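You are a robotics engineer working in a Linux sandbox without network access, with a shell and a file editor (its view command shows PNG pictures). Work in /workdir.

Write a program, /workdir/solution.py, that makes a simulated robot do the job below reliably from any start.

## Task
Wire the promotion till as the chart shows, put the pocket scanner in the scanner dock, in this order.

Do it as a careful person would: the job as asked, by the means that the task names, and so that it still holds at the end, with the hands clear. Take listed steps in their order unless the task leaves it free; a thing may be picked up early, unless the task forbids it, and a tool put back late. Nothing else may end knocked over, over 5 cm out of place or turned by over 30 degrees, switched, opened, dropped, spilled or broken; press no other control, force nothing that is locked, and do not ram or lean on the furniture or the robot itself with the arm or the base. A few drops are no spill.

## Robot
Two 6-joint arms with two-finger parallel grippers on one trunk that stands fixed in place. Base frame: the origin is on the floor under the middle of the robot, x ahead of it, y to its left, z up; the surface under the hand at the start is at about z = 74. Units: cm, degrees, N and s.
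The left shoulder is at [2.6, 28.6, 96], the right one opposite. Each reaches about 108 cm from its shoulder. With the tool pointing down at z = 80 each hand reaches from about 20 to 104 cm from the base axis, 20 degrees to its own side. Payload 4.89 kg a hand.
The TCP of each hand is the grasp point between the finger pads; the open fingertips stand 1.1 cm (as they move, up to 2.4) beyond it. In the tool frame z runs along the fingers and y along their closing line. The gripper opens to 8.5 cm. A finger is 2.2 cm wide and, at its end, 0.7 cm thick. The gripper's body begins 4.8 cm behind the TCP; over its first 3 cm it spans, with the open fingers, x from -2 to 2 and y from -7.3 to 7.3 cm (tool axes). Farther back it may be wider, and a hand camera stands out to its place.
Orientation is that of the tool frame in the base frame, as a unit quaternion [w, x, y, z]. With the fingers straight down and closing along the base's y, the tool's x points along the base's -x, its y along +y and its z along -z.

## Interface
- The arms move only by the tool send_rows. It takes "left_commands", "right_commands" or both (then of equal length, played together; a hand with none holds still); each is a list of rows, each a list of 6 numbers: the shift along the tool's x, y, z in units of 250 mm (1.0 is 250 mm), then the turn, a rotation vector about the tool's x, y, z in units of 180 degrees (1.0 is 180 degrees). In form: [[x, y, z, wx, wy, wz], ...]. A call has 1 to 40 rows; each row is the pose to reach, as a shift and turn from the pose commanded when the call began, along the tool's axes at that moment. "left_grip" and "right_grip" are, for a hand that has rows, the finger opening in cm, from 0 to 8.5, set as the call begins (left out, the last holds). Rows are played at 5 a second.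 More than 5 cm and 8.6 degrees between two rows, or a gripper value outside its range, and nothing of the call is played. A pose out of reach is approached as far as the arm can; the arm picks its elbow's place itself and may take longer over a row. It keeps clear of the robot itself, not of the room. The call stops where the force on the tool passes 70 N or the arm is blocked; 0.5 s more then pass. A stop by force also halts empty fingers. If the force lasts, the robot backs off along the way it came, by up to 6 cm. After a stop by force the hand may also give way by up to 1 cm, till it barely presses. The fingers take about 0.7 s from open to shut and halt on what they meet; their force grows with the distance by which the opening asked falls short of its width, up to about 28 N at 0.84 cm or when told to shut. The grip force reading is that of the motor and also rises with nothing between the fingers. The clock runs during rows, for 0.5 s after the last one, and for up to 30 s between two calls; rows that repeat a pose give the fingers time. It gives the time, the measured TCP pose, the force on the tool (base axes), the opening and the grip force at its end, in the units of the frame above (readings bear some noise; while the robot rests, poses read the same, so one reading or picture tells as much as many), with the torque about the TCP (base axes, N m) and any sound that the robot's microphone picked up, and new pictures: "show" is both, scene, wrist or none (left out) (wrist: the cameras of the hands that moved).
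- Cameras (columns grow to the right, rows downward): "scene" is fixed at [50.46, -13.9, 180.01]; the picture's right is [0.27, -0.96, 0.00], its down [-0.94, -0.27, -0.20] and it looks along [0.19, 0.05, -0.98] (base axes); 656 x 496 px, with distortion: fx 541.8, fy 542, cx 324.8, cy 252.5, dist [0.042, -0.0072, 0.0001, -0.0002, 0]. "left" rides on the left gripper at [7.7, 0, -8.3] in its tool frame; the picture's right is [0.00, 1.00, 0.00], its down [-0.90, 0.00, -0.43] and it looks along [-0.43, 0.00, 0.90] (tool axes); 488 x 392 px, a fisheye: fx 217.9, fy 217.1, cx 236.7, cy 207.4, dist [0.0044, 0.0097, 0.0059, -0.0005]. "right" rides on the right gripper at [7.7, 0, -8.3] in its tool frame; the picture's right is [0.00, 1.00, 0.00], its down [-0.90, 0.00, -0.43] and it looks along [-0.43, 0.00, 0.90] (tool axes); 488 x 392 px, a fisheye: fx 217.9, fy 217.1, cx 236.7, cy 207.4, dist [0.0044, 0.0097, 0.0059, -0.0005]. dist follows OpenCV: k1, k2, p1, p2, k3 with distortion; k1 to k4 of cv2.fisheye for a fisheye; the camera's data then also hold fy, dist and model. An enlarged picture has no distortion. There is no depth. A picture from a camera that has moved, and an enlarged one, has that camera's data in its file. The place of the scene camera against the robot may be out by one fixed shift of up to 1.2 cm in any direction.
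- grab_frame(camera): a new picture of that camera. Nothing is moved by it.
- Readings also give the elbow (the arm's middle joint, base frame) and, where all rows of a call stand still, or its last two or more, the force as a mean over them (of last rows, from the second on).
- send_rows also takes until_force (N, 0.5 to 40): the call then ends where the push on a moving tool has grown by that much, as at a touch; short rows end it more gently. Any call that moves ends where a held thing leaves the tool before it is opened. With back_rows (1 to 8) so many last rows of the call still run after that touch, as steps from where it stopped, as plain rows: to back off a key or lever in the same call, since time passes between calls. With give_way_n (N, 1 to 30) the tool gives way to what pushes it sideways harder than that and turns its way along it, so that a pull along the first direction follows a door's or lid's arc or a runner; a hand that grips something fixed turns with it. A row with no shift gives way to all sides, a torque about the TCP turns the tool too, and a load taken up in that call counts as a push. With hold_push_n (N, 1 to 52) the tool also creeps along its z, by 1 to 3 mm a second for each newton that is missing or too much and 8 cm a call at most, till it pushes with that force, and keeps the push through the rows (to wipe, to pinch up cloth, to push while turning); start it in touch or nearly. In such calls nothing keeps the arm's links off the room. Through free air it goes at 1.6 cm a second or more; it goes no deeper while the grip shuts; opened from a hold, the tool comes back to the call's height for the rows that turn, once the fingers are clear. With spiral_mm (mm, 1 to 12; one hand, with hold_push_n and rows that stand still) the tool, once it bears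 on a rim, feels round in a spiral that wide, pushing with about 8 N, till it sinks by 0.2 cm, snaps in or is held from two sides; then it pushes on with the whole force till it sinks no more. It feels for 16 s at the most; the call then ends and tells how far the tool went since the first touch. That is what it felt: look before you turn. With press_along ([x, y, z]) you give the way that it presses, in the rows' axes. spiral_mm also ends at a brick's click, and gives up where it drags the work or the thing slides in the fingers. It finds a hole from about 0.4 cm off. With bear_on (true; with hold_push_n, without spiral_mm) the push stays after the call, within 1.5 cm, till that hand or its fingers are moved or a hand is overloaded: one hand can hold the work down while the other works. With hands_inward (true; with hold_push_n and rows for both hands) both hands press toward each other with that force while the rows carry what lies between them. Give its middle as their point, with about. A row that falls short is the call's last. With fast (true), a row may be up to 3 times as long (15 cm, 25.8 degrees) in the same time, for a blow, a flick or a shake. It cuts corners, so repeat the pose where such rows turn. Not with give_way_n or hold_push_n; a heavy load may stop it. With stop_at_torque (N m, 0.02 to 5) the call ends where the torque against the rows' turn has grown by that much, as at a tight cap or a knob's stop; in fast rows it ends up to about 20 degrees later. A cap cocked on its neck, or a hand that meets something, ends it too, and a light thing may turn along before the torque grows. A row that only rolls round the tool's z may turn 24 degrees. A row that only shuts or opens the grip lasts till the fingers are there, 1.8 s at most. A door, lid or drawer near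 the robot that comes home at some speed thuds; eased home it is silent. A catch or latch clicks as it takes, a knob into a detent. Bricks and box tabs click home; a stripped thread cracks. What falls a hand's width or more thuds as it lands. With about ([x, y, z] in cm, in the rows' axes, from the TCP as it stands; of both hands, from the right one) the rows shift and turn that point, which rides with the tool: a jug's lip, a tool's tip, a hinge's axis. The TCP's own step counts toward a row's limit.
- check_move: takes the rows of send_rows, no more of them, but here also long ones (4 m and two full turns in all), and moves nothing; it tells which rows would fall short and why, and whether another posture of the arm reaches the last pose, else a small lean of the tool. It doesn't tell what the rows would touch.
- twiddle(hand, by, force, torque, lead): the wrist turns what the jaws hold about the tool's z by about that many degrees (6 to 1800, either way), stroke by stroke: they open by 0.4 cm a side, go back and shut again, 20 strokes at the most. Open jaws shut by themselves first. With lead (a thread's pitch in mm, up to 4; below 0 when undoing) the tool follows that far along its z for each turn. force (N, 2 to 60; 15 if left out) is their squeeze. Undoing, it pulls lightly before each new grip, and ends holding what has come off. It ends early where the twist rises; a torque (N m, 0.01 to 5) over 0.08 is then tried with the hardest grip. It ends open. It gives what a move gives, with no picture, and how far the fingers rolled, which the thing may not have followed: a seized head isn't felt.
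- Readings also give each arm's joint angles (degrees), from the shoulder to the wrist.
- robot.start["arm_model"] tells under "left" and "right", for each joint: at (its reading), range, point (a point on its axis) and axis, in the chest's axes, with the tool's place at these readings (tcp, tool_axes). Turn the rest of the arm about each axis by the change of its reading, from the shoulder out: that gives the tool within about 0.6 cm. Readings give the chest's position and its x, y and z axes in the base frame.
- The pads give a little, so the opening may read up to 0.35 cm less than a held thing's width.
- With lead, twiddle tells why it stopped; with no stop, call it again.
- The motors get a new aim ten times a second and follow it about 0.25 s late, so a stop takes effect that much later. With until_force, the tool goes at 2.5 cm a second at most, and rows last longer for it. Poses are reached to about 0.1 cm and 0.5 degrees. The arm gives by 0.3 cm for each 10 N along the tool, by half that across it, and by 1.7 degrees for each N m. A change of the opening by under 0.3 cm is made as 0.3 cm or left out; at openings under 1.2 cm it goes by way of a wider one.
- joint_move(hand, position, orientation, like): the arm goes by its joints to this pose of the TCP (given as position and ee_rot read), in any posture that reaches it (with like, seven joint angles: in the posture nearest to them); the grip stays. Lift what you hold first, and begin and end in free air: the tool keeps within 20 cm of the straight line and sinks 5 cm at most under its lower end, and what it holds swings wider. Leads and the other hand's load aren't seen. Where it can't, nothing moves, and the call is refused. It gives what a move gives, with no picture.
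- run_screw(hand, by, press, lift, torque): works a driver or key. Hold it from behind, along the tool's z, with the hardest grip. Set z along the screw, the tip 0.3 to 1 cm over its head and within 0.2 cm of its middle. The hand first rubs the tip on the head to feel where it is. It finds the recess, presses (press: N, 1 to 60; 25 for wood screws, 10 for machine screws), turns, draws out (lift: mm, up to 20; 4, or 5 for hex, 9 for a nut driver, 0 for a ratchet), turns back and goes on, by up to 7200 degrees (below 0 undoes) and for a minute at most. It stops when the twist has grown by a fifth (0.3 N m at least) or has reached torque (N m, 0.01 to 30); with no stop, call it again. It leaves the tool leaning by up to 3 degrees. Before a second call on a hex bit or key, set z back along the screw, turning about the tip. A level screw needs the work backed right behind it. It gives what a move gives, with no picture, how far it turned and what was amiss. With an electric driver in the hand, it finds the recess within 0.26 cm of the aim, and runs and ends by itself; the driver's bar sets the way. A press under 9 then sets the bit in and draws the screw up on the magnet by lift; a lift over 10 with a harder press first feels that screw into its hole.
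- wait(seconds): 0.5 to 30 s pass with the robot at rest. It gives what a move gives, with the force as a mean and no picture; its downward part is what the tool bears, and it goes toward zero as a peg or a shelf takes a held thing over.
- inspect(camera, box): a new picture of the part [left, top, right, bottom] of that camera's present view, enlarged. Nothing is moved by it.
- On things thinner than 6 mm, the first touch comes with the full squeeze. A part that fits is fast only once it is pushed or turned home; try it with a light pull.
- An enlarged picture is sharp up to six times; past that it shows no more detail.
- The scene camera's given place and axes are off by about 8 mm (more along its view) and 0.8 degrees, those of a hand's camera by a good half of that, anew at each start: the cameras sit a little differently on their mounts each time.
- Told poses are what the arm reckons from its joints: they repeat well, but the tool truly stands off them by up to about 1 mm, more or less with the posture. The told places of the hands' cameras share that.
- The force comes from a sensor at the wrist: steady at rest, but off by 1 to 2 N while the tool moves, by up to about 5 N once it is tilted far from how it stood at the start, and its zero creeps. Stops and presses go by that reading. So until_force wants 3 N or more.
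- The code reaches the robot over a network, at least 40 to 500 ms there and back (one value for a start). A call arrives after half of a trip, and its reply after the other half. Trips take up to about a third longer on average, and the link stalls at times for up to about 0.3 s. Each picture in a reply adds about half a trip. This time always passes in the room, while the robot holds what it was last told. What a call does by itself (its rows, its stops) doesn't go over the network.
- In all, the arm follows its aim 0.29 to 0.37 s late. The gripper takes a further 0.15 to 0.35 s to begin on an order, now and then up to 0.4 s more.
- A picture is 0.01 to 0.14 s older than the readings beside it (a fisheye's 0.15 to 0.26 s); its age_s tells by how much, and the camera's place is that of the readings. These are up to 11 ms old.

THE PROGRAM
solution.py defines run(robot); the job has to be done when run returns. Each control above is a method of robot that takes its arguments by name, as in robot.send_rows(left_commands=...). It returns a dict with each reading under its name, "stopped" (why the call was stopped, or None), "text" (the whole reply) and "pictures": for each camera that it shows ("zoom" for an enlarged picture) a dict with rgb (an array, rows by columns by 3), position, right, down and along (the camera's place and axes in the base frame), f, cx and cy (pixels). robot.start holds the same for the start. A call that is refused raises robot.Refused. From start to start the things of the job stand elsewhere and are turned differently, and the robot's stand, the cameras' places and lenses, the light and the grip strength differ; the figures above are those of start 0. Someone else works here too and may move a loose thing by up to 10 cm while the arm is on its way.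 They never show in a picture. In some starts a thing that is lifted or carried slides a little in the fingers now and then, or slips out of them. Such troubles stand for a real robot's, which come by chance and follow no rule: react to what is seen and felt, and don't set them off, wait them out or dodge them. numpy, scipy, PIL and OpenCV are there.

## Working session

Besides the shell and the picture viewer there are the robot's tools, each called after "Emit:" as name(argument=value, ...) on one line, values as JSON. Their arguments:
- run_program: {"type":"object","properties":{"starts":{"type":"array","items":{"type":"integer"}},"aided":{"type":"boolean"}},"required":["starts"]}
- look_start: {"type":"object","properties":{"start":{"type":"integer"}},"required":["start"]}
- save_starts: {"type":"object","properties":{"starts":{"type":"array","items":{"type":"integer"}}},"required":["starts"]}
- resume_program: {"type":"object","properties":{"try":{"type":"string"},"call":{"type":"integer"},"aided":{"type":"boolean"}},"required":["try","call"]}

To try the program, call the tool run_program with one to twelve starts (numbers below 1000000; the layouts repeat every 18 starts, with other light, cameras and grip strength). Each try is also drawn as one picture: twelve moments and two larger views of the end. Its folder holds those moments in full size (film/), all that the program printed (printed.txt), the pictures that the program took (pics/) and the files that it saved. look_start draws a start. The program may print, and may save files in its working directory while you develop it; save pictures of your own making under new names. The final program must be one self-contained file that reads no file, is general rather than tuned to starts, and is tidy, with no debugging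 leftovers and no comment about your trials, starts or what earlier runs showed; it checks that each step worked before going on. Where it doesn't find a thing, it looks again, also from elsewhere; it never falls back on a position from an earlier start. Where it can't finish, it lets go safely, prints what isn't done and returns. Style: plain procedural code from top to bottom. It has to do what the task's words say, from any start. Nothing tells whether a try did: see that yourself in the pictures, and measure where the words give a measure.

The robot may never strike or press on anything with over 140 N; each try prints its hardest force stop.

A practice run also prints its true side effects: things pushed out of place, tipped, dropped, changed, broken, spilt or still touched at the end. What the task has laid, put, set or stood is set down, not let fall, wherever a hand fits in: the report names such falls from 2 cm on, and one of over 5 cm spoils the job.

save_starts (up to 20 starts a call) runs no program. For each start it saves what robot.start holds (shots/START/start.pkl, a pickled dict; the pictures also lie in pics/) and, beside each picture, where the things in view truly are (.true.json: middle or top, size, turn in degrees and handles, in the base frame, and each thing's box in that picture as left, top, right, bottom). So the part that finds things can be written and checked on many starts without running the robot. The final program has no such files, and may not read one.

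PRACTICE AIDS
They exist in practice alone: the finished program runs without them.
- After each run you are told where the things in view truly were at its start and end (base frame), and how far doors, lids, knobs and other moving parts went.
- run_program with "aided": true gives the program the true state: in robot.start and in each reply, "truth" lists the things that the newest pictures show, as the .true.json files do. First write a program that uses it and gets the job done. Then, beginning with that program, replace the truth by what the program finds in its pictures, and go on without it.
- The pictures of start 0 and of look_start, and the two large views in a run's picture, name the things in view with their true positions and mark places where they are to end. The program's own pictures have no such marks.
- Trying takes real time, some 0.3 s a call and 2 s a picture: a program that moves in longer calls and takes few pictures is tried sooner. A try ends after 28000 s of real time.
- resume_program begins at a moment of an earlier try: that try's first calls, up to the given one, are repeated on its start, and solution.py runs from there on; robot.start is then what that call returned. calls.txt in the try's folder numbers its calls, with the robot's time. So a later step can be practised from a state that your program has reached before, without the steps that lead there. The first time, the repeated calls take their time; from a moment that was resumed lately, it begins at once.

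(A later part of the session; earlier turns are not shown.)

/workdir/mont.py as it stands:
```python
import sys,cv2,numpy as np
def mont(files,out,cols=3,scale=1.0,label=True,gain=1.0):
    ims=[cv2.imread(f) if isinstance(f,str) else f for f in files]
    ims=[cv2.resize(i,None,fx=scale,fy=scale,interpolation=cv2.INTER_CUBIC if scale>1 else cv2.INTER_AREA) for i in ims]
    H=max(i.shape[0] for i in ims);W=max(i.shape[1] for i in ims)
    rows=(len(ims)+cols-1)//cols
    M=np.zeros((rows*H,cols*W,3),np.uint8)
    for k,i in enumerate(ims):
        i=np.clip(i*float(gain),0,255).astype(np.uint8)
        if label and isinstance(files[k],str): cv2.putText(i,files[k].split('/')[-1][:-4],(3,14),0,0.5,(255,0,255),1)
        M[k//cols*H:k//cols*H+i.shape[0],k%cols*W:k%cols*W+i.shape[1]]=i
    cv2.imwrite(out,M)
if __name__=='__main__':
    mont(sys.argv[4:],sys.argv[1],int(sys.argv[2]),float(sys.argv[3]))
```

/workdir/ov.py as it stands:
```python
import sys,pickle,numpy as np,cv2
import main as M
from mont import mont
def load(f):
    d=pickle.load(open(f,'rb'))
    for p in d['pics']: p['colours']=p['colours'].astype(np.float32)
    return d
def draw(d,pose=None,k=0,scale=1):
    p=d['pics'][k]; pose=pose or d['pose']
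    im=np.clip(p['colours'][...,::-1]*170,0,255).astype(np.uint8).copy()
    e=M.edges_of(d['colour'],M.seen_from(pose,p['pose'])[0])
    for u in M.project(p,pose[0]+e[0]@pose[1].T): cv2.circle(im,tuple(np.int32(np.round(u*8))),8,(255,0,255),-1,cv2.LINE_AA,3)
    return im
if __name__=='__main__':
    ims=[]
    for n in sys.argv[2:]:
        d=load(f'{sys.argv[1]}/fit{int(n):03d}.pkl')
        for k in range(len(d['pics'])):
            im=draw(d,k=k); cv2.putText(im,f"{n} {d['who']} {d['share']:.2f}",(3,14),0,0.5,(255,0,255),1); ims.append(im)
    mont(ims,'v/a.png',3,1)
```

```bash
cd /workdir && for c in green yellow; do python3 t12.py $c | cut -c1-170; done; python3 t12.py white >/dev/null; sed -n '/^\[310|/,/^\[345|/p' runs/011_start10/printed.txt | grep -v "lower_onto\|pick_plug\|carry_plug" | cut -c1-200
```

```text
011_start10/fit070.pkl [ 0.14  0.05 -0.05] [31.04 -0.36 63.29] [0.82, 0.83, 0.83] 90 [74.0, 75.9]
104 mean [ 0.02 -0.01 -0.    1.6   0.31  0.99] sd [ 0.1   0.06  0.03 12.01  0.5   0.03]
011_start6/fit006.pkl [-0.29 -0.03  0.01] [ 0.08 -0.5  23.74] [1.0, 1.0] 90 [74.0, 75.2]
144 mean [-0.01 -0.04  0.02  0.18 -0.5   1.  ] sd [0.1  0.07 0.01 0.15 0.64 0.01]
[310|486] measure_socket left the till's SCAN socket/white -> True <[85.97 13.77 77.  ] [ 0.   0.  -0.1]>
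[313|490] find_plug left the till's SCAN socket/white the scanner dock/white -> <[81.92 16.09 74.6 ] [  0.   0. -15.]> 
[319|494]   fit029 fit_lying_plug white <[81.73 16.28 74.61] [  0.4   0.8 -17.2]> share 0.99 n1 0.0s ERR [ 0.08 -0.    0.01] yaw -0.2 tilt 90 z [74.0, 75.2]
[324|497]   fit030 fit_lying_plug white <[81.76 16.25 74.54] [ -0.2   0.1 -17. ]> share 0.81 n1 0.1s ERR [ 0.12 -0.04 -0.06] yaw -0.0 tilt 90 z [74.0, 75.2]
[324|497]   fit031 fit_lying_plug white <[81.76 16.25 74.54] [ -0.2   0.1 -17. ]> share 0.81 n9 0.5s ERR [ 0.11 -0.04 -0.06] yaw -0.0 tilt 90 z [74.0, 75.2]
[326|500]    send left 5 ['STOP5 the force on the tool '] at [79.91, 16.87, 77.76] F [-1.8, 1.1, 1.0] gap 2.35 0.3
[329|506]    send left 5 [] at [77.64, 17.48, 76.75] F [-0.6, 1.0, 0.4] gap 2.35 0.1
[330|510]    send left 12 [] at [79.97, 16.82, 76.7] F [-3.9, 2.3, -1.3] gap 2.35 0.3
[330|510] sidle_up left -> True 
[331|511] grip_plug left False -> <[-0.18 -0.    2.74] [-179.8  -35.   179.9]> 1.6
[336|518]   fit032 fit_held_plug white <[81.36 13.68 76.96] [-0.3 -1.4 -0.1]> share 0.53 n1 0.1s ERR [-0.09 -0.02 -0.04] yaw -0.1 tilt 90 z [76.4, 77.6]
[336|518] fit_held_plug left white -> <[-0.09 -0.06  2.74] [ 180.   -33.7 -179.9]> 
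[336|518] slid? [0.16 0.49] False
[338|526]    send left 24 ['heard: snap'] at [82.88, 13.78, 79.19] F [-21.0, 2.3, 0.3] gap 1.6 42.2
[338|526] push_home left the till's SCAN socket/white -> True rel [-0.01 -0.05  0.02] heldy -0.06
[340|530] plug_in left the till's SCAN socket/white -> True 
[341|532]    send left  ['heard: pop'] at [81.19, 13.77, 93.11] F [-1.2, 0.7, -1.9] gap 2.27 0.1
[344|536]   fit033 sticks_out white <[84.61 13.76 77.  ] [ 0.2  1.7 -0.1]> share 0.99 n3 0.1s ERR [-0.04 -0.04  0.  ] yaw -0.1 tilt 90 z [76.4, 77.6]
[344|536] sticks_out left the till's SCAN socket/white -> -0.04 
[344|536] wire_end the till's SCAN socket/white the scanner dock/white -> None 
[346|541]    send left  ['heard: thud'] at [55.01, 45.05, 104.88] F [0.0, 0.0, -0.7] gap 5.96 0.0
[349|547] measure_socket right the scanner dock/white -> True <[ 86.09 -19.49  77.  ] [0.  0.  0.1]>
[352|550] find_plug right the scanner dock/white the till's SCAN socket/white -> <[ 71.96 -15.73  74.6 ] [ 0.   0.  -7.5]> 
[356|555]   fit034 fit_lying_plug white <[ 72.   -15.66  74.57] [ 0.3 -0.3 -7.7]> share 0.99 n1 0.1s ERR [ 0.15  0.05 -0.03] yaw 0.3 tilt 90 z [74.0, 75.2]
[359|557]   fit035 fit_lying_plug white <[ 72.38 -15.67  74.55] [ 2.2 -1.6 -8.1]> share 0.74 n1 0.1s ERR [ 0.53  0.03 -0.05] yaw -0.1 tilt 90 z [74.0, 75.2]
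[359|557]   fit036 fit_lying_plug white <[ 71.98 -15.63  74.54] [ 0.   0.1 -7.9]> share 0.91 n9 0.4s ERR [ 0.13  0.08 -0.06] yaw 0.1 tilt 90 z [74.0, 75.2]
[361|562]    send right 5 [] at [71.07, -15.56, 76.76] F [0.0, -0.2, 0.5] gap 2.27 0.1
[362|563] grip_plug right False -> <[-0.29  0.    2.31] [ 179.8  -14.8 -179.8]> 1.6
[367|570]   fit037 fit_held_plug white <[ 81.78 -19.42  76.82] [ 0.3 -2.5  0.4]> share 0.40 n1 0.1s ERR [ 0.23  0.08 -0.18] yaw 0.4 tilt 90 z [76.4, 77.6]
[367|570]   fit038 fit_held_plug white <[ 81.78 -19.42  76.82] [ 0.3 -2.5  0.4]> share 0.40 n9 0.4s ERR [ 0.23  0.08 -0.18] yaw 0.4 tilt 90 z [76.4, 77.6]
[367|570] fit_held_plug right white -> <[-0.41  0.04  2.56] [ 180.   -12.4 -180. ]> 
[367|570] slid? [0.1  0.36] False
[369|578]    send right 24 ['heard: snap'] at [83.84, -19.52, 79.2] F [-21.0, -2.5, 4.4] gap 1.6 43.2
[369|578] push_home right the scanner dock/white -> True rel [-0.02  0.02  0.03] heldy 0.04
[371|582] plug_in right the scanner dock/white -> True 
[375|588]   fit039 sticks_out white <[ 84.67 -19.49  77.  ] [0.2 0.3 0.1]> share 0.94 n3 0.1s ERR [ 0.12  0.01 -0.  ] yaw 0.1 tilt 90 z [76.4, 77.6]
[375|588] sticks_out right the scanner dock/white -> 0.02 
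[375|588] wire_end the scanner dock/white the till's SCAN socket/white -> None 
[378|592] find_plug right the receipt printer/red the till's PRINT socket/red -> <[ 79.88 -12.03  74.6 ] [0. 0. 0.]> 
[381|600] find_plug left the till's PRINT socket/red the receipt printer/red -> <[80.   2.1 74.6] [0. 0. 0.]> 
[384|604] measure_socket left the till's PRINT socket/red -> True <[85.98  9.51 77.  ] [ 0.   0.  -0.1]>
[387|608] find_plug left the till's PRINT socket/red the receipt printer/red -> <[80.    2.15 74.6 ] [0. 0. 0.]> 
[391|612]   fit040 fit_lying_plug red <[80.03  2.02 74.57] [ 0.1  0.2 -1.2]> share 1.00 n1 0.0s ERR [ 0.08  0.03 -0.03] yaw -0.2 tilt 90 z [74.0, 75.2]
[394|615]   fit041 fit_lying_plug red <[79.98  2.01 74.55] [ 0.2  0.5 -1.2]> share 1.00 n1 0.0s ERR [ 0.03  0.02 -0.05] yaw -0.2 tilt 90 z [74.0, 75.2]
[396|618]    send left 5 [] at [79.1, 1.99, 76.77] F [-0.2, 0.3, -0.5] gap 2.27 0.0
[397|620] grip_plug left False -> <[-0.25  0.    2.33] [-179.9  -14.8  179.8]> 1.6
[402|628]   fit042 fit_held_plug red <[81.69  9.4  76.8 ] [ 0.1 -3.4 -0.4]> share 0.67 n1 0.1s ERR [ 0.14 -0.1  -0.21] yaw 0.6 tilt 91 z [76.4, 77.6]
[402|628] fit_held_plug left red -> <[-0.39 -0.07  2.6 ] [-180.   -11.4 -180. ]> 
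[402|628] slid? [-0.01  0.38] False
[405|636]    send left 24 ['heard: snap'] at [83.77, 9.55, 79.2] F [-19.4, 3.0, 2.0] gap 1.6 42.6
[405|636] push_home left the till's PRINT socket/red -> True rel [-0.02 -0.03 -0.  ] heldy -0.07
[407|640] plug_in left the till's PRINT socket/red -> True 
[411|646]   fit043 sticks_out red <[84.6   9.53 77.  ] [-0.1  0.2 -0. ]> share 0.99 n3 0.1s ERR [-0.05  0.03 -0.  ] yaw -0.0 tilt 90 z [76.4, 77.6]
[411|646] sticks_out left the till's PRINT socket/red -> -0.02 
[411|646] wire_end the till's PRINT socket/red the receipt printer/red -> None 
[416|658] measure_socket right the receipt printer/red -> True <[86.06 -4.52 77.  ] [0.  0.  0.1]>
[419|661] find_plug right the receipt printer/red the till's PRINT socket/red -> <[78.92 -7.45 74.6 ] [  0.   0. -30.]> 
[423|666]   fit044 fit_lying_plug red <[78.84 -7.51 74.58] [  0.1  -0.6 -33.6]> share 1.00 n1 0.0s ERR [ 0.1   0.02 -0.02] yaw 0.4 tilt 90 z [74.0, 75.2]
[426|669]   fit045 fit_lying_plug red <[78.82 -7.49 74.56] [  0.1   0.1 -33.7]> share 1.00 n1 0.0s ERR [ 0.07  0.04 -0.04] yaw 0.3 tilt 90 z [74.0, 75.2]
[428|673]    send right 5 [] at [78.05, -6.99, 76.77] F [-0.4, -0.3, 0.8] gap 2.32 0.0
[429|674] grip_plug right False -> <[-0.29 -0.    2.32] [ 179.9  -15.1 -179.7]> 1.6
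[434|682]   fit046 fit_held_plug red <[81.95 -4.52 76.69] [-0.  -6.6  0.3]> share 0.76 n1 0.0s ERR [ 0.4   0.08 -0.32] yaw 0.3 tilt 90 z [76.4, 77.7]
[434|682] fit_held_plug right red -> <[-0.57  0.01  2.75] [ 180.    -8.7 -180. ]> 
[434|682] slid? [-0.23  0.48] False
[436|690]    send right 24 ['heard: snap'] at [83.8, -4.53, 79.18] F [-17.3, -2.7, 2.6] gap 1.6 43.0
[436|690] push_home right the receipt printer/red -> True rel [-0.02 -0.    0.  ] heldy 0.01
[438|694] plug_in right the receipt printer/red -> True 
[442|699]   fit047 sticks_out red <[84.72 -4.49 77.  ] [0.4 0.8 0.1]> share 0.99 n3 0.1s ERR [0.17 0.01 0.  ] yaw 0.1 tilt 90 z [76.4, 77.6]
[442|699] sticks_out right the receipt printer/red -> -0.06 
[442|699] wire_end the receipt printer/red the till's PRINT socket/red -> None 
[445|704]   fit048 sticks_out green <[84.62 58.95 77.  ] [0.3 0.3 0.2]> share 0.98 n18 0.5s ERR [ 0.02 -0.05 -0.  ] yaw 0.2 tilt 90 z [76.4, 77.6]
[445|704] sticks_out left the call bell/green -> -0.02 
[449|710]   fit049 sticks_out blue <[84.61 48.44 77.  ] [ 0.2  0.9 -0.2]> share 0.99 n3 0.1s ERR [-0.04 -0.06  0.  ] yaw -0.2 tilt 90 z [76.4, 77.6]
[449|710] sticks_out left the customer display/blue -> -0.00 
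[455|722]   fit050 sticks_out yellow <[84.59 37.44 77.  ] [-0.1  0.8  0.5]> share 0.99 n3 0.1s ERR [-0.06 -0.06 -0.  ] yaw 0.5 tilt 90 z [76.4, 77.6]
[455|722] sticks_out left the card reader/yellow -> -0.00 
[459|728]   fit051 sticks_out yellow <[84.61 26.37 77.  ] [ 0.2  0.4 -0.5]> share 0.99 n3 0.1s ERR [-0.04 -0.03 -0.  ] yaw 0.5 tilt 90 z [76.4, 77.6]
[459|728] sticks_out left the till's CARD socket/yellow -> -0.03 
[463|734]   fit052 sticks_out blue <[84.61 22.14 77.  ] [-0.2  0.3 -0.1]> share 0.99 n3 0.1s ERR [-0.04 -0.06 -0.  ] yaw -0.1 tilt 90 z [76.4, 77.6]
[463|734] sticks_out left the till's DISPLAY socket/blue -> -0.01 
[467|739]   fit053 sticks_out green <[84.37 17.89 77.  ] [-9.1 -1.4  1.6]> share 0.56 n18 0.8s ERR [  8.87 -12.61   2.1 ] yaw -53.4 tilt 90 z [74.0, 75.8]
[471|746]   fit054 sticks_out green <[84.04 17.86 77.01] [76.9  0.8  1.2]> share 0.54 n18 0.8s ERR [  8.54 -12.64   2.11] yaw -53.8 tilt 90 z [74.0, 75.8]
[471|746] sticks_out left the till's BELL socket/green -> None 
[475|753]   fit055 sticks_out white <[84.6  13.77 77.  ] [0.2 1.2 0. ]> share 0.99 n3 0.1s ERR [-0.05 -0.03  0.  ] yaw 0.0 tilt 90 z [76.4, 77.6]
[475|753] sticks_out left the till's SCAN socket/white -> -0.03 
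[479|759]   fit056 sticks_out red <[84.61  9.54 77.  ] [-0.2  0.1 -0. ]> share 0.99 n3 0.1s ERR [-0.04  0.04 -0.  ] yaw -0.0 tilt 90 z [76.4, 77.6]
[479|759] sticks_out left the till's PRINT socket/red -> -0.03 
[484|770]   fit057 sticks_out red <[84.69 -4.5  77.  ] [0.3 0.7 0.2]> share 0.99 n3 0.1s ERR [0.14 0.   0.  ] yaw 0.2 tilt 90 z [76.4, 77.6]
[484|770] sticks_out right the receipt printer/red -> -0.03 
[488|776]   fit058 sticks_out white <[ 84.67 -19.46  77.  ] [0.1 0.  0.1]> share 0.96 n3 0.1s ERR [ 0.12  0.04 -0.  ] yaw 0.1 tilt 90 z [76.4, 77.6]
[488|776] sticks_out right the scanner dock/white -> 0.02 
[488|776] wire_end the till's CARD socket/yellow the card reader/yellow -> None 
[488|776] wire_end the card reader/yellow the till's CARD socket/yellow -> None 
[488|776] wire_end the till's DISPLAY socket/blue the customer display/blue -> None 
[488|776] wire_end the customer display/blue the till's DISPLAY socket/blue -> None 
[493|787] measure_socket left the till's BELL socket/green -> True <[86.   17.96 77.  ] [ 0.   0.  -0.1]>
[496|791] find_plug left the till's BELL socket/green the call bell/green -> <[75.56 30.72 74.6 ] [ 0.  0. 60.]> 
[500|796]   fit059 fit_lying_plug green <[75.29 30.21 75.39] [ 2.6  1.3 55.1]> share 0.60 n1 0.1s ERR [-0.21 -0.29  0.49] yaw 0.1 tilt 90 z [74.0, 75.8]
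[500|796]   fit060 fit_lying_plug green <[75.53 30.64 74.71] [31.1  1.6 55.3]> share 0.93 n9 0.4s ERR [ 0.03  0.14 -0.19] yaw 0.3 tilt 90 z [74.0, 75.8]
[505|800]   fit061 fit_lying_plug green <[75.51 30.68 74.86] [31.2 -0.4 55.2]> share 0.94 n1 0.0s ERR [ 0.01  0.18 -0.04] yaw 0.2 tilt 90 z [74.0, 75.8]
[507|804]    send left 5 [] at [75.46, 27.97, 77.28] F [0.6, -2.5, 2.3] gap 2.27 0.0
[509|807] grip_plug left True -> None 2.27
[513|815] measure_socket left the till's BELL socket/green -> True <[86.   17.96 77.  ] [ 0.   0.  -0.2]>
[516|819] find_plug left the till's BELL socket/green the call bell/green -> <[75.32 31.09 74.6 ] [ 0.   0.  67.5]> 
[520|824]   fit062 fit_lying_plug green <[75.03 30.39 75.41] [ 1.6  0.9 64.3]> share 0.64 n1 0.1s ERR [-0.17 -0.41  0.51] yaw 0.3 tilt 90 z [74.0, 75.9]
[520|824]   fit063 fit_lying_plug green <[75.24 30.94 74.72] [31.2  1.4 64.5]> share 0.98 n9 0.4s ERR [ 0.04  0.14 -0.18] yaw 0.5 tilt 90 z [74.0, 75.9]
[524|827]   fit064 fit_lying_plug green <[75.2  30.93 74.78] [29.7 -0.6 63.9]> share 0.89 n1 0.0s ERR [-0.    0.13 -0.12] yaw -0.1 tilt 90 z [74.0, 75.9]
[524|827]   fit065 fit_lying_plug green <[75.2  30.93 74.79] [29.7 -0.5 64. ]> share 0.89 n9 0.3s ERR [-0.    0.13 -0.11] yaw -0.0 tilt 90 z [74.0, 75.9]
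[526|832]    send left 5 [] at [75.69, 28.75, 77.34] F [0.5, -2.6, 2.3] gap 2.32 0.1
[527|834] grip_plug left True -> <[-0.28 -0.    3.31] [ 179.7  -24.8 -179.6]> 1.6
[530|838]    send left  ['STOP3 the held thing left th'] at [75.99, 26.71, 79.63] F [0.5, -1.9, 0.6] gap 0.0 33.5
[532|842] plug_in left the till's BELL socket/green -> False 
[536|848]   fit066 sticks_out green <[84.17 18.13 77.  ] [-39.9  -0.9   0.2]> share 0.57 n18 0.7s ERR [  9.17 -12.77   2.1 ] yaw -62.8 tilt 90 z [74.0, 75.9]
[540|855]   fit067 sticks_out green <[83.58 17.91 77.  ] [-28.7   1.2   1.2]> share 0.52 n18 0.7s ERR [  8.58 -12.99   2.1 ] yaw -61.8 tilt 90 z [74.0, 75.9]
[540|855] sticks_out left the till's BELL socket/green -> None 
[544|862] measure_socket left the till's BELL socket/green -> True <[85.99 17.95 77.  ] [ 0.   0.  -0.1]>
[547|866] find_plug left the till's BELL socket/green the call bell/green -> <[75.2 31.2 74.6] [ 0.   0.  67.5]> 
[551|872]   fit068 fit_lying_plug green <[74.85 30.48 75.39] [ 2.4  2.  63.4]> share 0.58 n1 0.1s ERR [-0.15 -0.42  0.49] yaw 0.4 tilt 90 z [74.0, 75.9]
[551|872]   fit069 fit_lying_plug green <[75.07 31.04 74.72] [31.8  1.5 63.5]> share 0.97 n9 0.3s ERR [ 0.07  0.14 -0.18] yaw 0.5 tilt 90 z [74.0, 75.9]
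[555|874]   fit070 fit_lying_plug green <[75.02 31.07 74.83] [31.  -0.4 63.3]> share 0.82 n1 0.1s ERR [ 0.02  0.17 -0.07] yaw 0.3 tilt 90 z [74.0, 75.9]
[555|874]   fit071 fit_lying_plug green <[75.05 31.16 74.76] [30.4 -1.4 62.8]> share 0.83 n9 0.4s ERR [ 0.05  0.26 -0.14] yaw -0.2 tilt 90 z [74.0, 75.9]
[557|879]    send left 5 [] at [75.64, 28.93, 77.32] F [0.6, -2.3, 1.9] gap 2.32 0.0
[558|880]    send left  ['STOP2 the held thing left th'] at [75.64, 28.92, 77.33] F [0.8, -2.5, 1.6] gap 0.0 30.8
[559|882] grip_plug left True -> None 2.27
[563|890] measure_socket left the till's BELL socket/green -> True <[85.98 17.93 77.  ] [ 0.   0.  -0.1]>
[566|894] find_plug left the till's BELL socket/green the call bell/green -> <[75.43 33.03 74.6 ] [ 0.   0.  67.5]> 
[570|899]   fit072 fit_lying_plug green <[75.42 32.97 74.78] [-15.    1.3  63.7]> share 0.74 n1 0.0s ERR [ 0.02  0.17 -0.22] yaw -0.3 tilt 90 z [74.0, 76.0]
[570|899]   fit073 fit_lying_plug green <[75.43 33.   74.73] [49.9  0.9 63.7]> share 0.99 n9 0.4s ERR [ 0.03  0.2  -0.27] yaw -0.3 tilt 90 z [74.0, 76.0]
[573|902]   fit074 fit_lying_plug green <[75.48 32.85 74.91] [50.4  0.3 63.5]> share 0.87 n1 0.0s ERR [ 0.08  0.05 -0.09] yaw -0.5 tilt 90 z [74.0, 76.0]
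[573|902]   fit075 fit_lying_plug green <[75.48 32.85 74.91] [50.4  0.3 63.5]> share 0.87 n9 0.3s ERR [ 0.08  0.05 -0.09] yaw -0.5 tilt 90 z [74.0, 76.0]
[575|907]    send left 5 [] at [73.23, 32.71, 77.27] F [-1.6, 0.6, -0.8] gap 2.27 0.0
[576|909] grip_plug left True -> <[-0.32 -0.    3.26] [ -90.3  -14.9 -179.9]> 1.2
[581|917]   fit076 fit_held_plug green <[81.54 17.88 76.8 ] [92.6 -6.6 -0.4]> share 0.68 n2 0.1s ERR [ 0.24 -0.02 -0.3 ] yaw 77.6 tilt 91 z [76.2, 77.9]
[581|917] fit_held_plug left green -> <[-0.41 -0.01  3.45] [ -87.5   -8.6 -180. ]> 
[581|917] slid? [-0.27  0.52] False
[583|925]    send left 24 ['heard: snap'] at [83.59, 17.96, 80.11] F [-13.9, 0.5, 0.9] gap 1.2 43.1
[583|925] push_home left the till's BELL socket/green -> True rel [0.11 0.02 0.03] heldy -0.01
[585|929] plug_in left the till's BELL socket/green -> True 
[589|934]   fit077 sticks_out green <[84.63 17.93 76.99] [-89.7  -1.7   0.2]> share 0.99 n18 0.6s ERR [ 0.03 -0.07 -0.11] yaw -86.8 tilt 88 z [76.2, 78.0]
[589|934] sticks_out left the till's BELL socket/green -> -0.04 
[589|934] wire_end the till's BELL socket/green the call bell/green -> None 
[589|934] wire_end the call bell/green the till's BELL socket/green -> None 
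[589|934] wire_end the till's SCAN socket/white the scanner dock/white -> None 
[589|934] wire_end the scanner dock/white the till's SCAN socket/white -> None 
[589|934] wire_end the till's PRINT socket/red the receipt printer/red -> None 
[589|934] wire_end the receipt printer/red the till's PRINT socket/red -> None 
[593|942]   fit078 sticks_out green <[84.63 58.96 77.  ] [0.4 0.4 0.1]> share 0.98 n18 0.5s ERR [ 0.03 -0.04 -0.  ] yaw 0.1 tilt 90 z [76.4, 77.6]
[593|942] sticks_out left the call bell/green -> -0.03 
[597|949]   fit079 sticks_out blue <[84.59 48.46 77.  ] [ 0.2  0.8 -0.3]> share 0.99 n3 0.1s ERR [-0.06 -0.04  0.  ] yaw -0.3 tilt 90 z [76.4, 77.6]
[597|949] sticks_out left the customer display/blue -> 0.02 
[601|955]   fit080 sticks_out yellow <[84.6  37.45 77.  ] [-0.2  0.7  0.7]> share 0.99 n3 0.1s ERR [-0.05  0.06 -0.  ] yaw -0.3 tilt 90 z [76.4, 77.6]
[601|955] sticks_out left the card reader/yellow -> -0.02 
[605|960]   fit081 sticks_out yellow <[84.6  26.33 77.  ] [0.3 0.2 0.8]> share 0.99 n3 0.1s ERR [-0.05  0.04 -0.  ] yaw -0.2 tilt 90 z [76.4, 77.6]
[605|960] sticks_out left the till's CARD socket/yellow -> -0.02 
[609|966]   fit082 sticks_out blue <[84.61 22.14 77.  ] [-0.1  0.2 -0.1]> share 0.99 n3 0.1s ERR [-0.04  0.04 -0.  ] yaw -0.1 tilt 90 z [76.4, 77.6]
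[609|966] sticks_out left the till's DISPLAY socket/blue -> -0.01 
[613|972]   fit083 sticks_out green <[84.6  17.93 76.99] [-89.8  -2.1   0.1]> share 0.99 n18 0.5s ERR [ 0.   -0.07 -0.11] yaw -86.9 tilt 88 z [76.2, 78.0]
[613|972] sticks_out left the till's BELL socket/green -> -0.02 
[617|978]   fit084 sticks_out white <[84.59 13.76 77.  ] [0.2 1.1 0.1]> share 0.99 n3 0.1s ERR [-0.06 -0.04  0.  ] yaw 0.1 tilt 90 z [76.4, 77.6]
[617|978] sticks_out left the till's SCAN socket/white -> -0.02 
[621|984]   fit085 sticks_out red <[84.61  9.53 77.  ] [-0.   0.3 -0. ]> share 0.99 n3 0.1s ERR [-0.04  0.03 -0.  ] yaw -0.0 tilt 90 z [76.4, 77.6]
[621|984] sticks_out left the till's PRINT socket/red -> -0.04 
[626|995]   fit086 sticks_out red <[84.67 -4.5  77.  ] [0.3 0.9 0.1]> share 0.99 n3 0.1s ERR [ 0.12 -0.    0.  ] yaw 0.1 tilt 90 z [76.4, 77.6]
[626|995] sticks_out right the receipt printer/red -> -0.01 
[630|1001]   fit087 sticks_out white <[ 84.73 -19.49  77.  ] [-0.1 -0.1  0. ]> share 0.93 n3 0.1s ERR [ 0.18  0.01 -0.  ] yaw 0.0 tilt 90 z [76.4, 77.6]
[630|1001] sticks_out right the scanner dock/white -> -0.04 
[637|1011]   fit088 find_scanner teal <[ 96.2  -34.44  79.04] [ 0.1 -0.1 -0. ]> share 0.98 n6 0.3s ERR [0.1  0.06 0.04] yaw -0.0 tilt 0 z [74.0, 84.0]
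[637|1011] find_scanner -> True 
[640|1011] check_move {'stopped': None, 'text': 'right hand would fall short: row 1 (row 1: joint 3 at its end (1 is at the shoulder); short by 0.3 cm and 2.0 degrees; no clear posture reaches the las
[643|1015]   fit089 pick_scanner teal <[ 96.24 -34.46  79.03] [ 0.1  0.1 -0. ]> share 0.95 n1 0.0s ERR [0.14 0.04 0.03] yaw -0.0 tilt 0 z [74.0, 84.0]
[644|1020]    send right 4 [] at [96.04, -34.43, 82.28] F [-0.3, -0.5, 0.6] gap 6.64 0.1
[645|1022] pick_scanner -> <[ 0.93 -0.    3.17] [ 179.8  -20.  -179.9]> 
[647|1028] carry_scanner -> True 
[648|1028]   fit090 fit_held_scanner teal <[ 90.82 -19.44  86.09] [0.  0.5 0. ]> share 0.81 n12 0.3s ERR [ 0.22  0.06 -0.11] yaw 0.0 tilt 0 z [81.2, 91.2]
[648|1028] fit_held_scanner -> <[ 0.93 -0.    3.17] [ 179.8  -20.  -179.9]> 
[650|1034]    send right 6 ['STOP19 the force on the tool '] at [90.5, -19.47, 84.89] F [-0.1, -0.9, 0.6] gap 4.59 42.0
[650|1034] stand_scanner 3.40 -> True 
[656|1043]   fit091 is_docked teal <[ 90.69 -19.46  81.59] [ 0.  -0.2  0.2]> share 0.67 n1 0.1s ERR [ 0.09  0.04 -0.01] yaw 0.2 tilt 0 z [76.6, 86.6]
[656|1043] is_docked -> True 
[656|1043] dock_scanner -> True 
The till is wired and the scanner is in its dock.

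                                                                                                                                                                                                        
```

View /workdir/v/a.png

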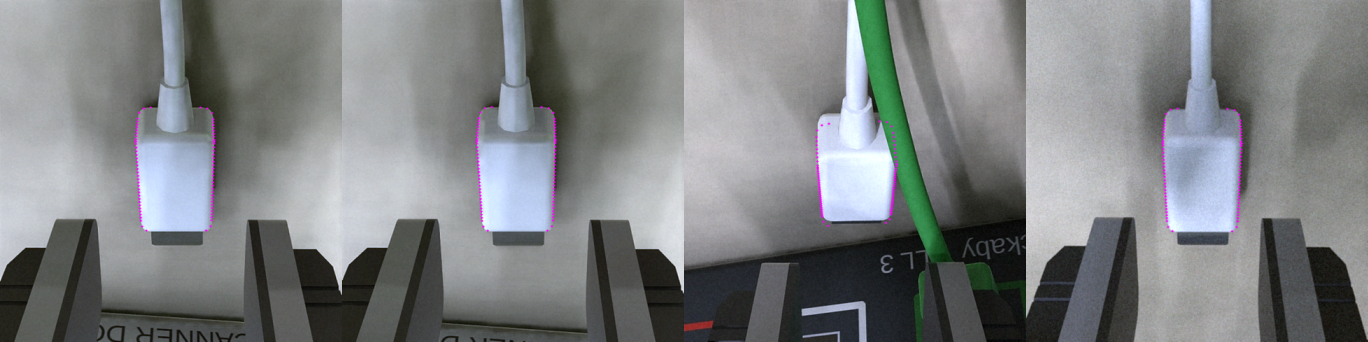

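```bash
cd /workdir && grep -h "sticks_out yellow <\[79.. *21\.\|sticks_out yellow <\[79... 21\.\|AGAIN\|push_again\|push_home left the till's CARD" runs/011_start12/printed.txt | cut -c1-170; grep -A3 "^\[8[89].*send left 24\|^\[9.*send left 24" runs/011_start12/printed.txt | head -2 | cut -c1-170; echo; grep -h "fit.* sticks_out" runs/011*/printed.txt | sed -E 's/.*sticks_out ([a-z]+).*share ([0-9.]+).*z \[([0-9.]+).*/\2 \1 \3/' | awk '$3>76' | sort | head -8 | tr '\n' ';'; echo; grep -h "sticks_out .* -> [-0-9]" runs/011*/printed.txt | awk '{print $NF}' | sort -g | uniq -c | awk '{printf "%s:%s ",$2,$1}'; echo; grep -h "fit_lying_plug green" runs/011*[018]/printed.txt | grep -v "z \[74.0, 75.2" | cut -c12-150 | awk 'NR%2==0' | head -8;  grep -h "heard" runs/01[01]*/printed.txt | grep -o "heard: [a-z, ]*" | sort | uniq -c
```

```text
[135|258] push_home left the till's CARD socket/yellow -> True rel [0.   0.   0.01] heldy -0.04
[141|270]   fit008 sticks_out yellow <[79.75 21.33 77.  ] [0.2 0.3 0.1]> share 0.99 n3 0.1s ERR [ 0.1  -0.07  0.  ] yaw 0.1 tilt 90 z [76.4, 77.6]
[545|1069]   fit061 sticks_out yellow <[79.6  21.46 77.  ] [ 0.4  1.7 -3.4]> share 0.99 n3 0.1s ERR [ 0.14 -0.05 -0.1 ] yaw -0.4 tilt 88 z [76.4, 77.7]
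[707|1375]   fit088 sticks_out yellow <[79.59 21.44 77.  ] [ 0.4  1.7 -3.4]> share 0.99 n3 0.1s ERR [ 0.14 -0.07 -0.1 ] yaw -0.4 tilt 88 z [76.4, 77.7]
[869|1681]   fit115 sticks_out yellow <[79.58 21.46 77.  ] [ 0.4  1.7 -3.4]> share 0.99 n3 0.1s ERR [ 0.13 -0.05 -0.1 ] yaw -0.4 tilt 88 z [76.4, 77.7]
[876|1699] push_home left the till's CARD socket/yellow -> False rel [ 0.02 -0.01  0.01] heldy -0.00
[878|1704] push_again left the till's CARD socket/yellow 0.17 False -> None 
[882|1710]   fit116 sticks_out yellow <[79.79 21.31 77.  ] [0.  1.3 0.1]> share 0.99 n3 0.1s ERR [0.14 0.01 0.  ] yaw 0.1 tilt 89 z [76.4, 77.7]

0.88 white 76.4;0.88 white 76.4;0.89 white 76.4;0.91 white 76.4;0.92 white 76.4;0.92 white 76.4;0.92 white 76.4;0.92 white 76.4;
-0.07:1 -0.06:9 -0.05:17 -0.04:27 -0.03:44 -0.02:44 -0.01:43 -0.00:19 0.00:22 0.01:20 0.02:18 0.03:7 0.04:7 0.05:1 0.12:1 0.16:2 0.17:1 
 fit022 fit_lying_plug green <[67.73  2.3  74.86] [-25.3   0.4  -4.5]> share 0.94 n1 0.0s ERR [ 0.03  0.   -0.04] yaw 0.5 tilt 90 z [74.0, 
 fit022 fit_lying_plug green <[68.7  52.26 74.76] [16.3  0.7 13.3]> share 0.98 n1 0.0s ERR [ 0.    0.06 -0.04] yaw 0.3 tilt 90 z [74.0, 75.
 fit026 fit_lying_plug green <[72.38 12.08 74.55] [  0.1   0.7 -26.3]> share 1.00 n1 0.0s ERR [ 0.08 -0.02 -0.05] yaw -0.3 tilt 89 z [74.0,
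 fit060 fit_lying_plug green <[75.53 30.64 74.71] [31.1  1.6 55.3]> share 0.93 n9 0.4s ERR [ 0.03  0.14 -0.19] yaw 0.3 tilt 90 z [74.0, 75.
 fit062 fit_lying_plug green <[75.03 30.39 75.41] [ 1.6  0.9 64.3]> share 0.64 n1 0.1s ERR [-0.17 -0.41  0.51] yaw 0.3 tilt 90 z [74.0, 75.
 fit064 fit_lying_plug green <[75.2  30.93 74.78] [29.7 -0.6 63.9]> share 0.89 n1 0.0s ERR [-0.    0.13 -0.12] yaw -0.1 tilt 90 z [74.0, 75
 fit068 fit_lying_plug green <[74.85 30.48 75.39] [ 2.4  2.  63.4]> share 0.58 n1 0.1s ERR [-0.15 -0.42  0.49] yaw 0.4 tilt 90 z [74.0, 75.
 fit070 fit_lying_plug green <[75.02 31.07 74.83] [31.  -0.4 63.3]> share 0.82 n1 0.1s ERR [ 0.02  0.17 -0.07] yaw 0.3 tilt 90 z [74.0, 75.
      1 heard: pop
    169 heard: snap
      3 heard: thud
```

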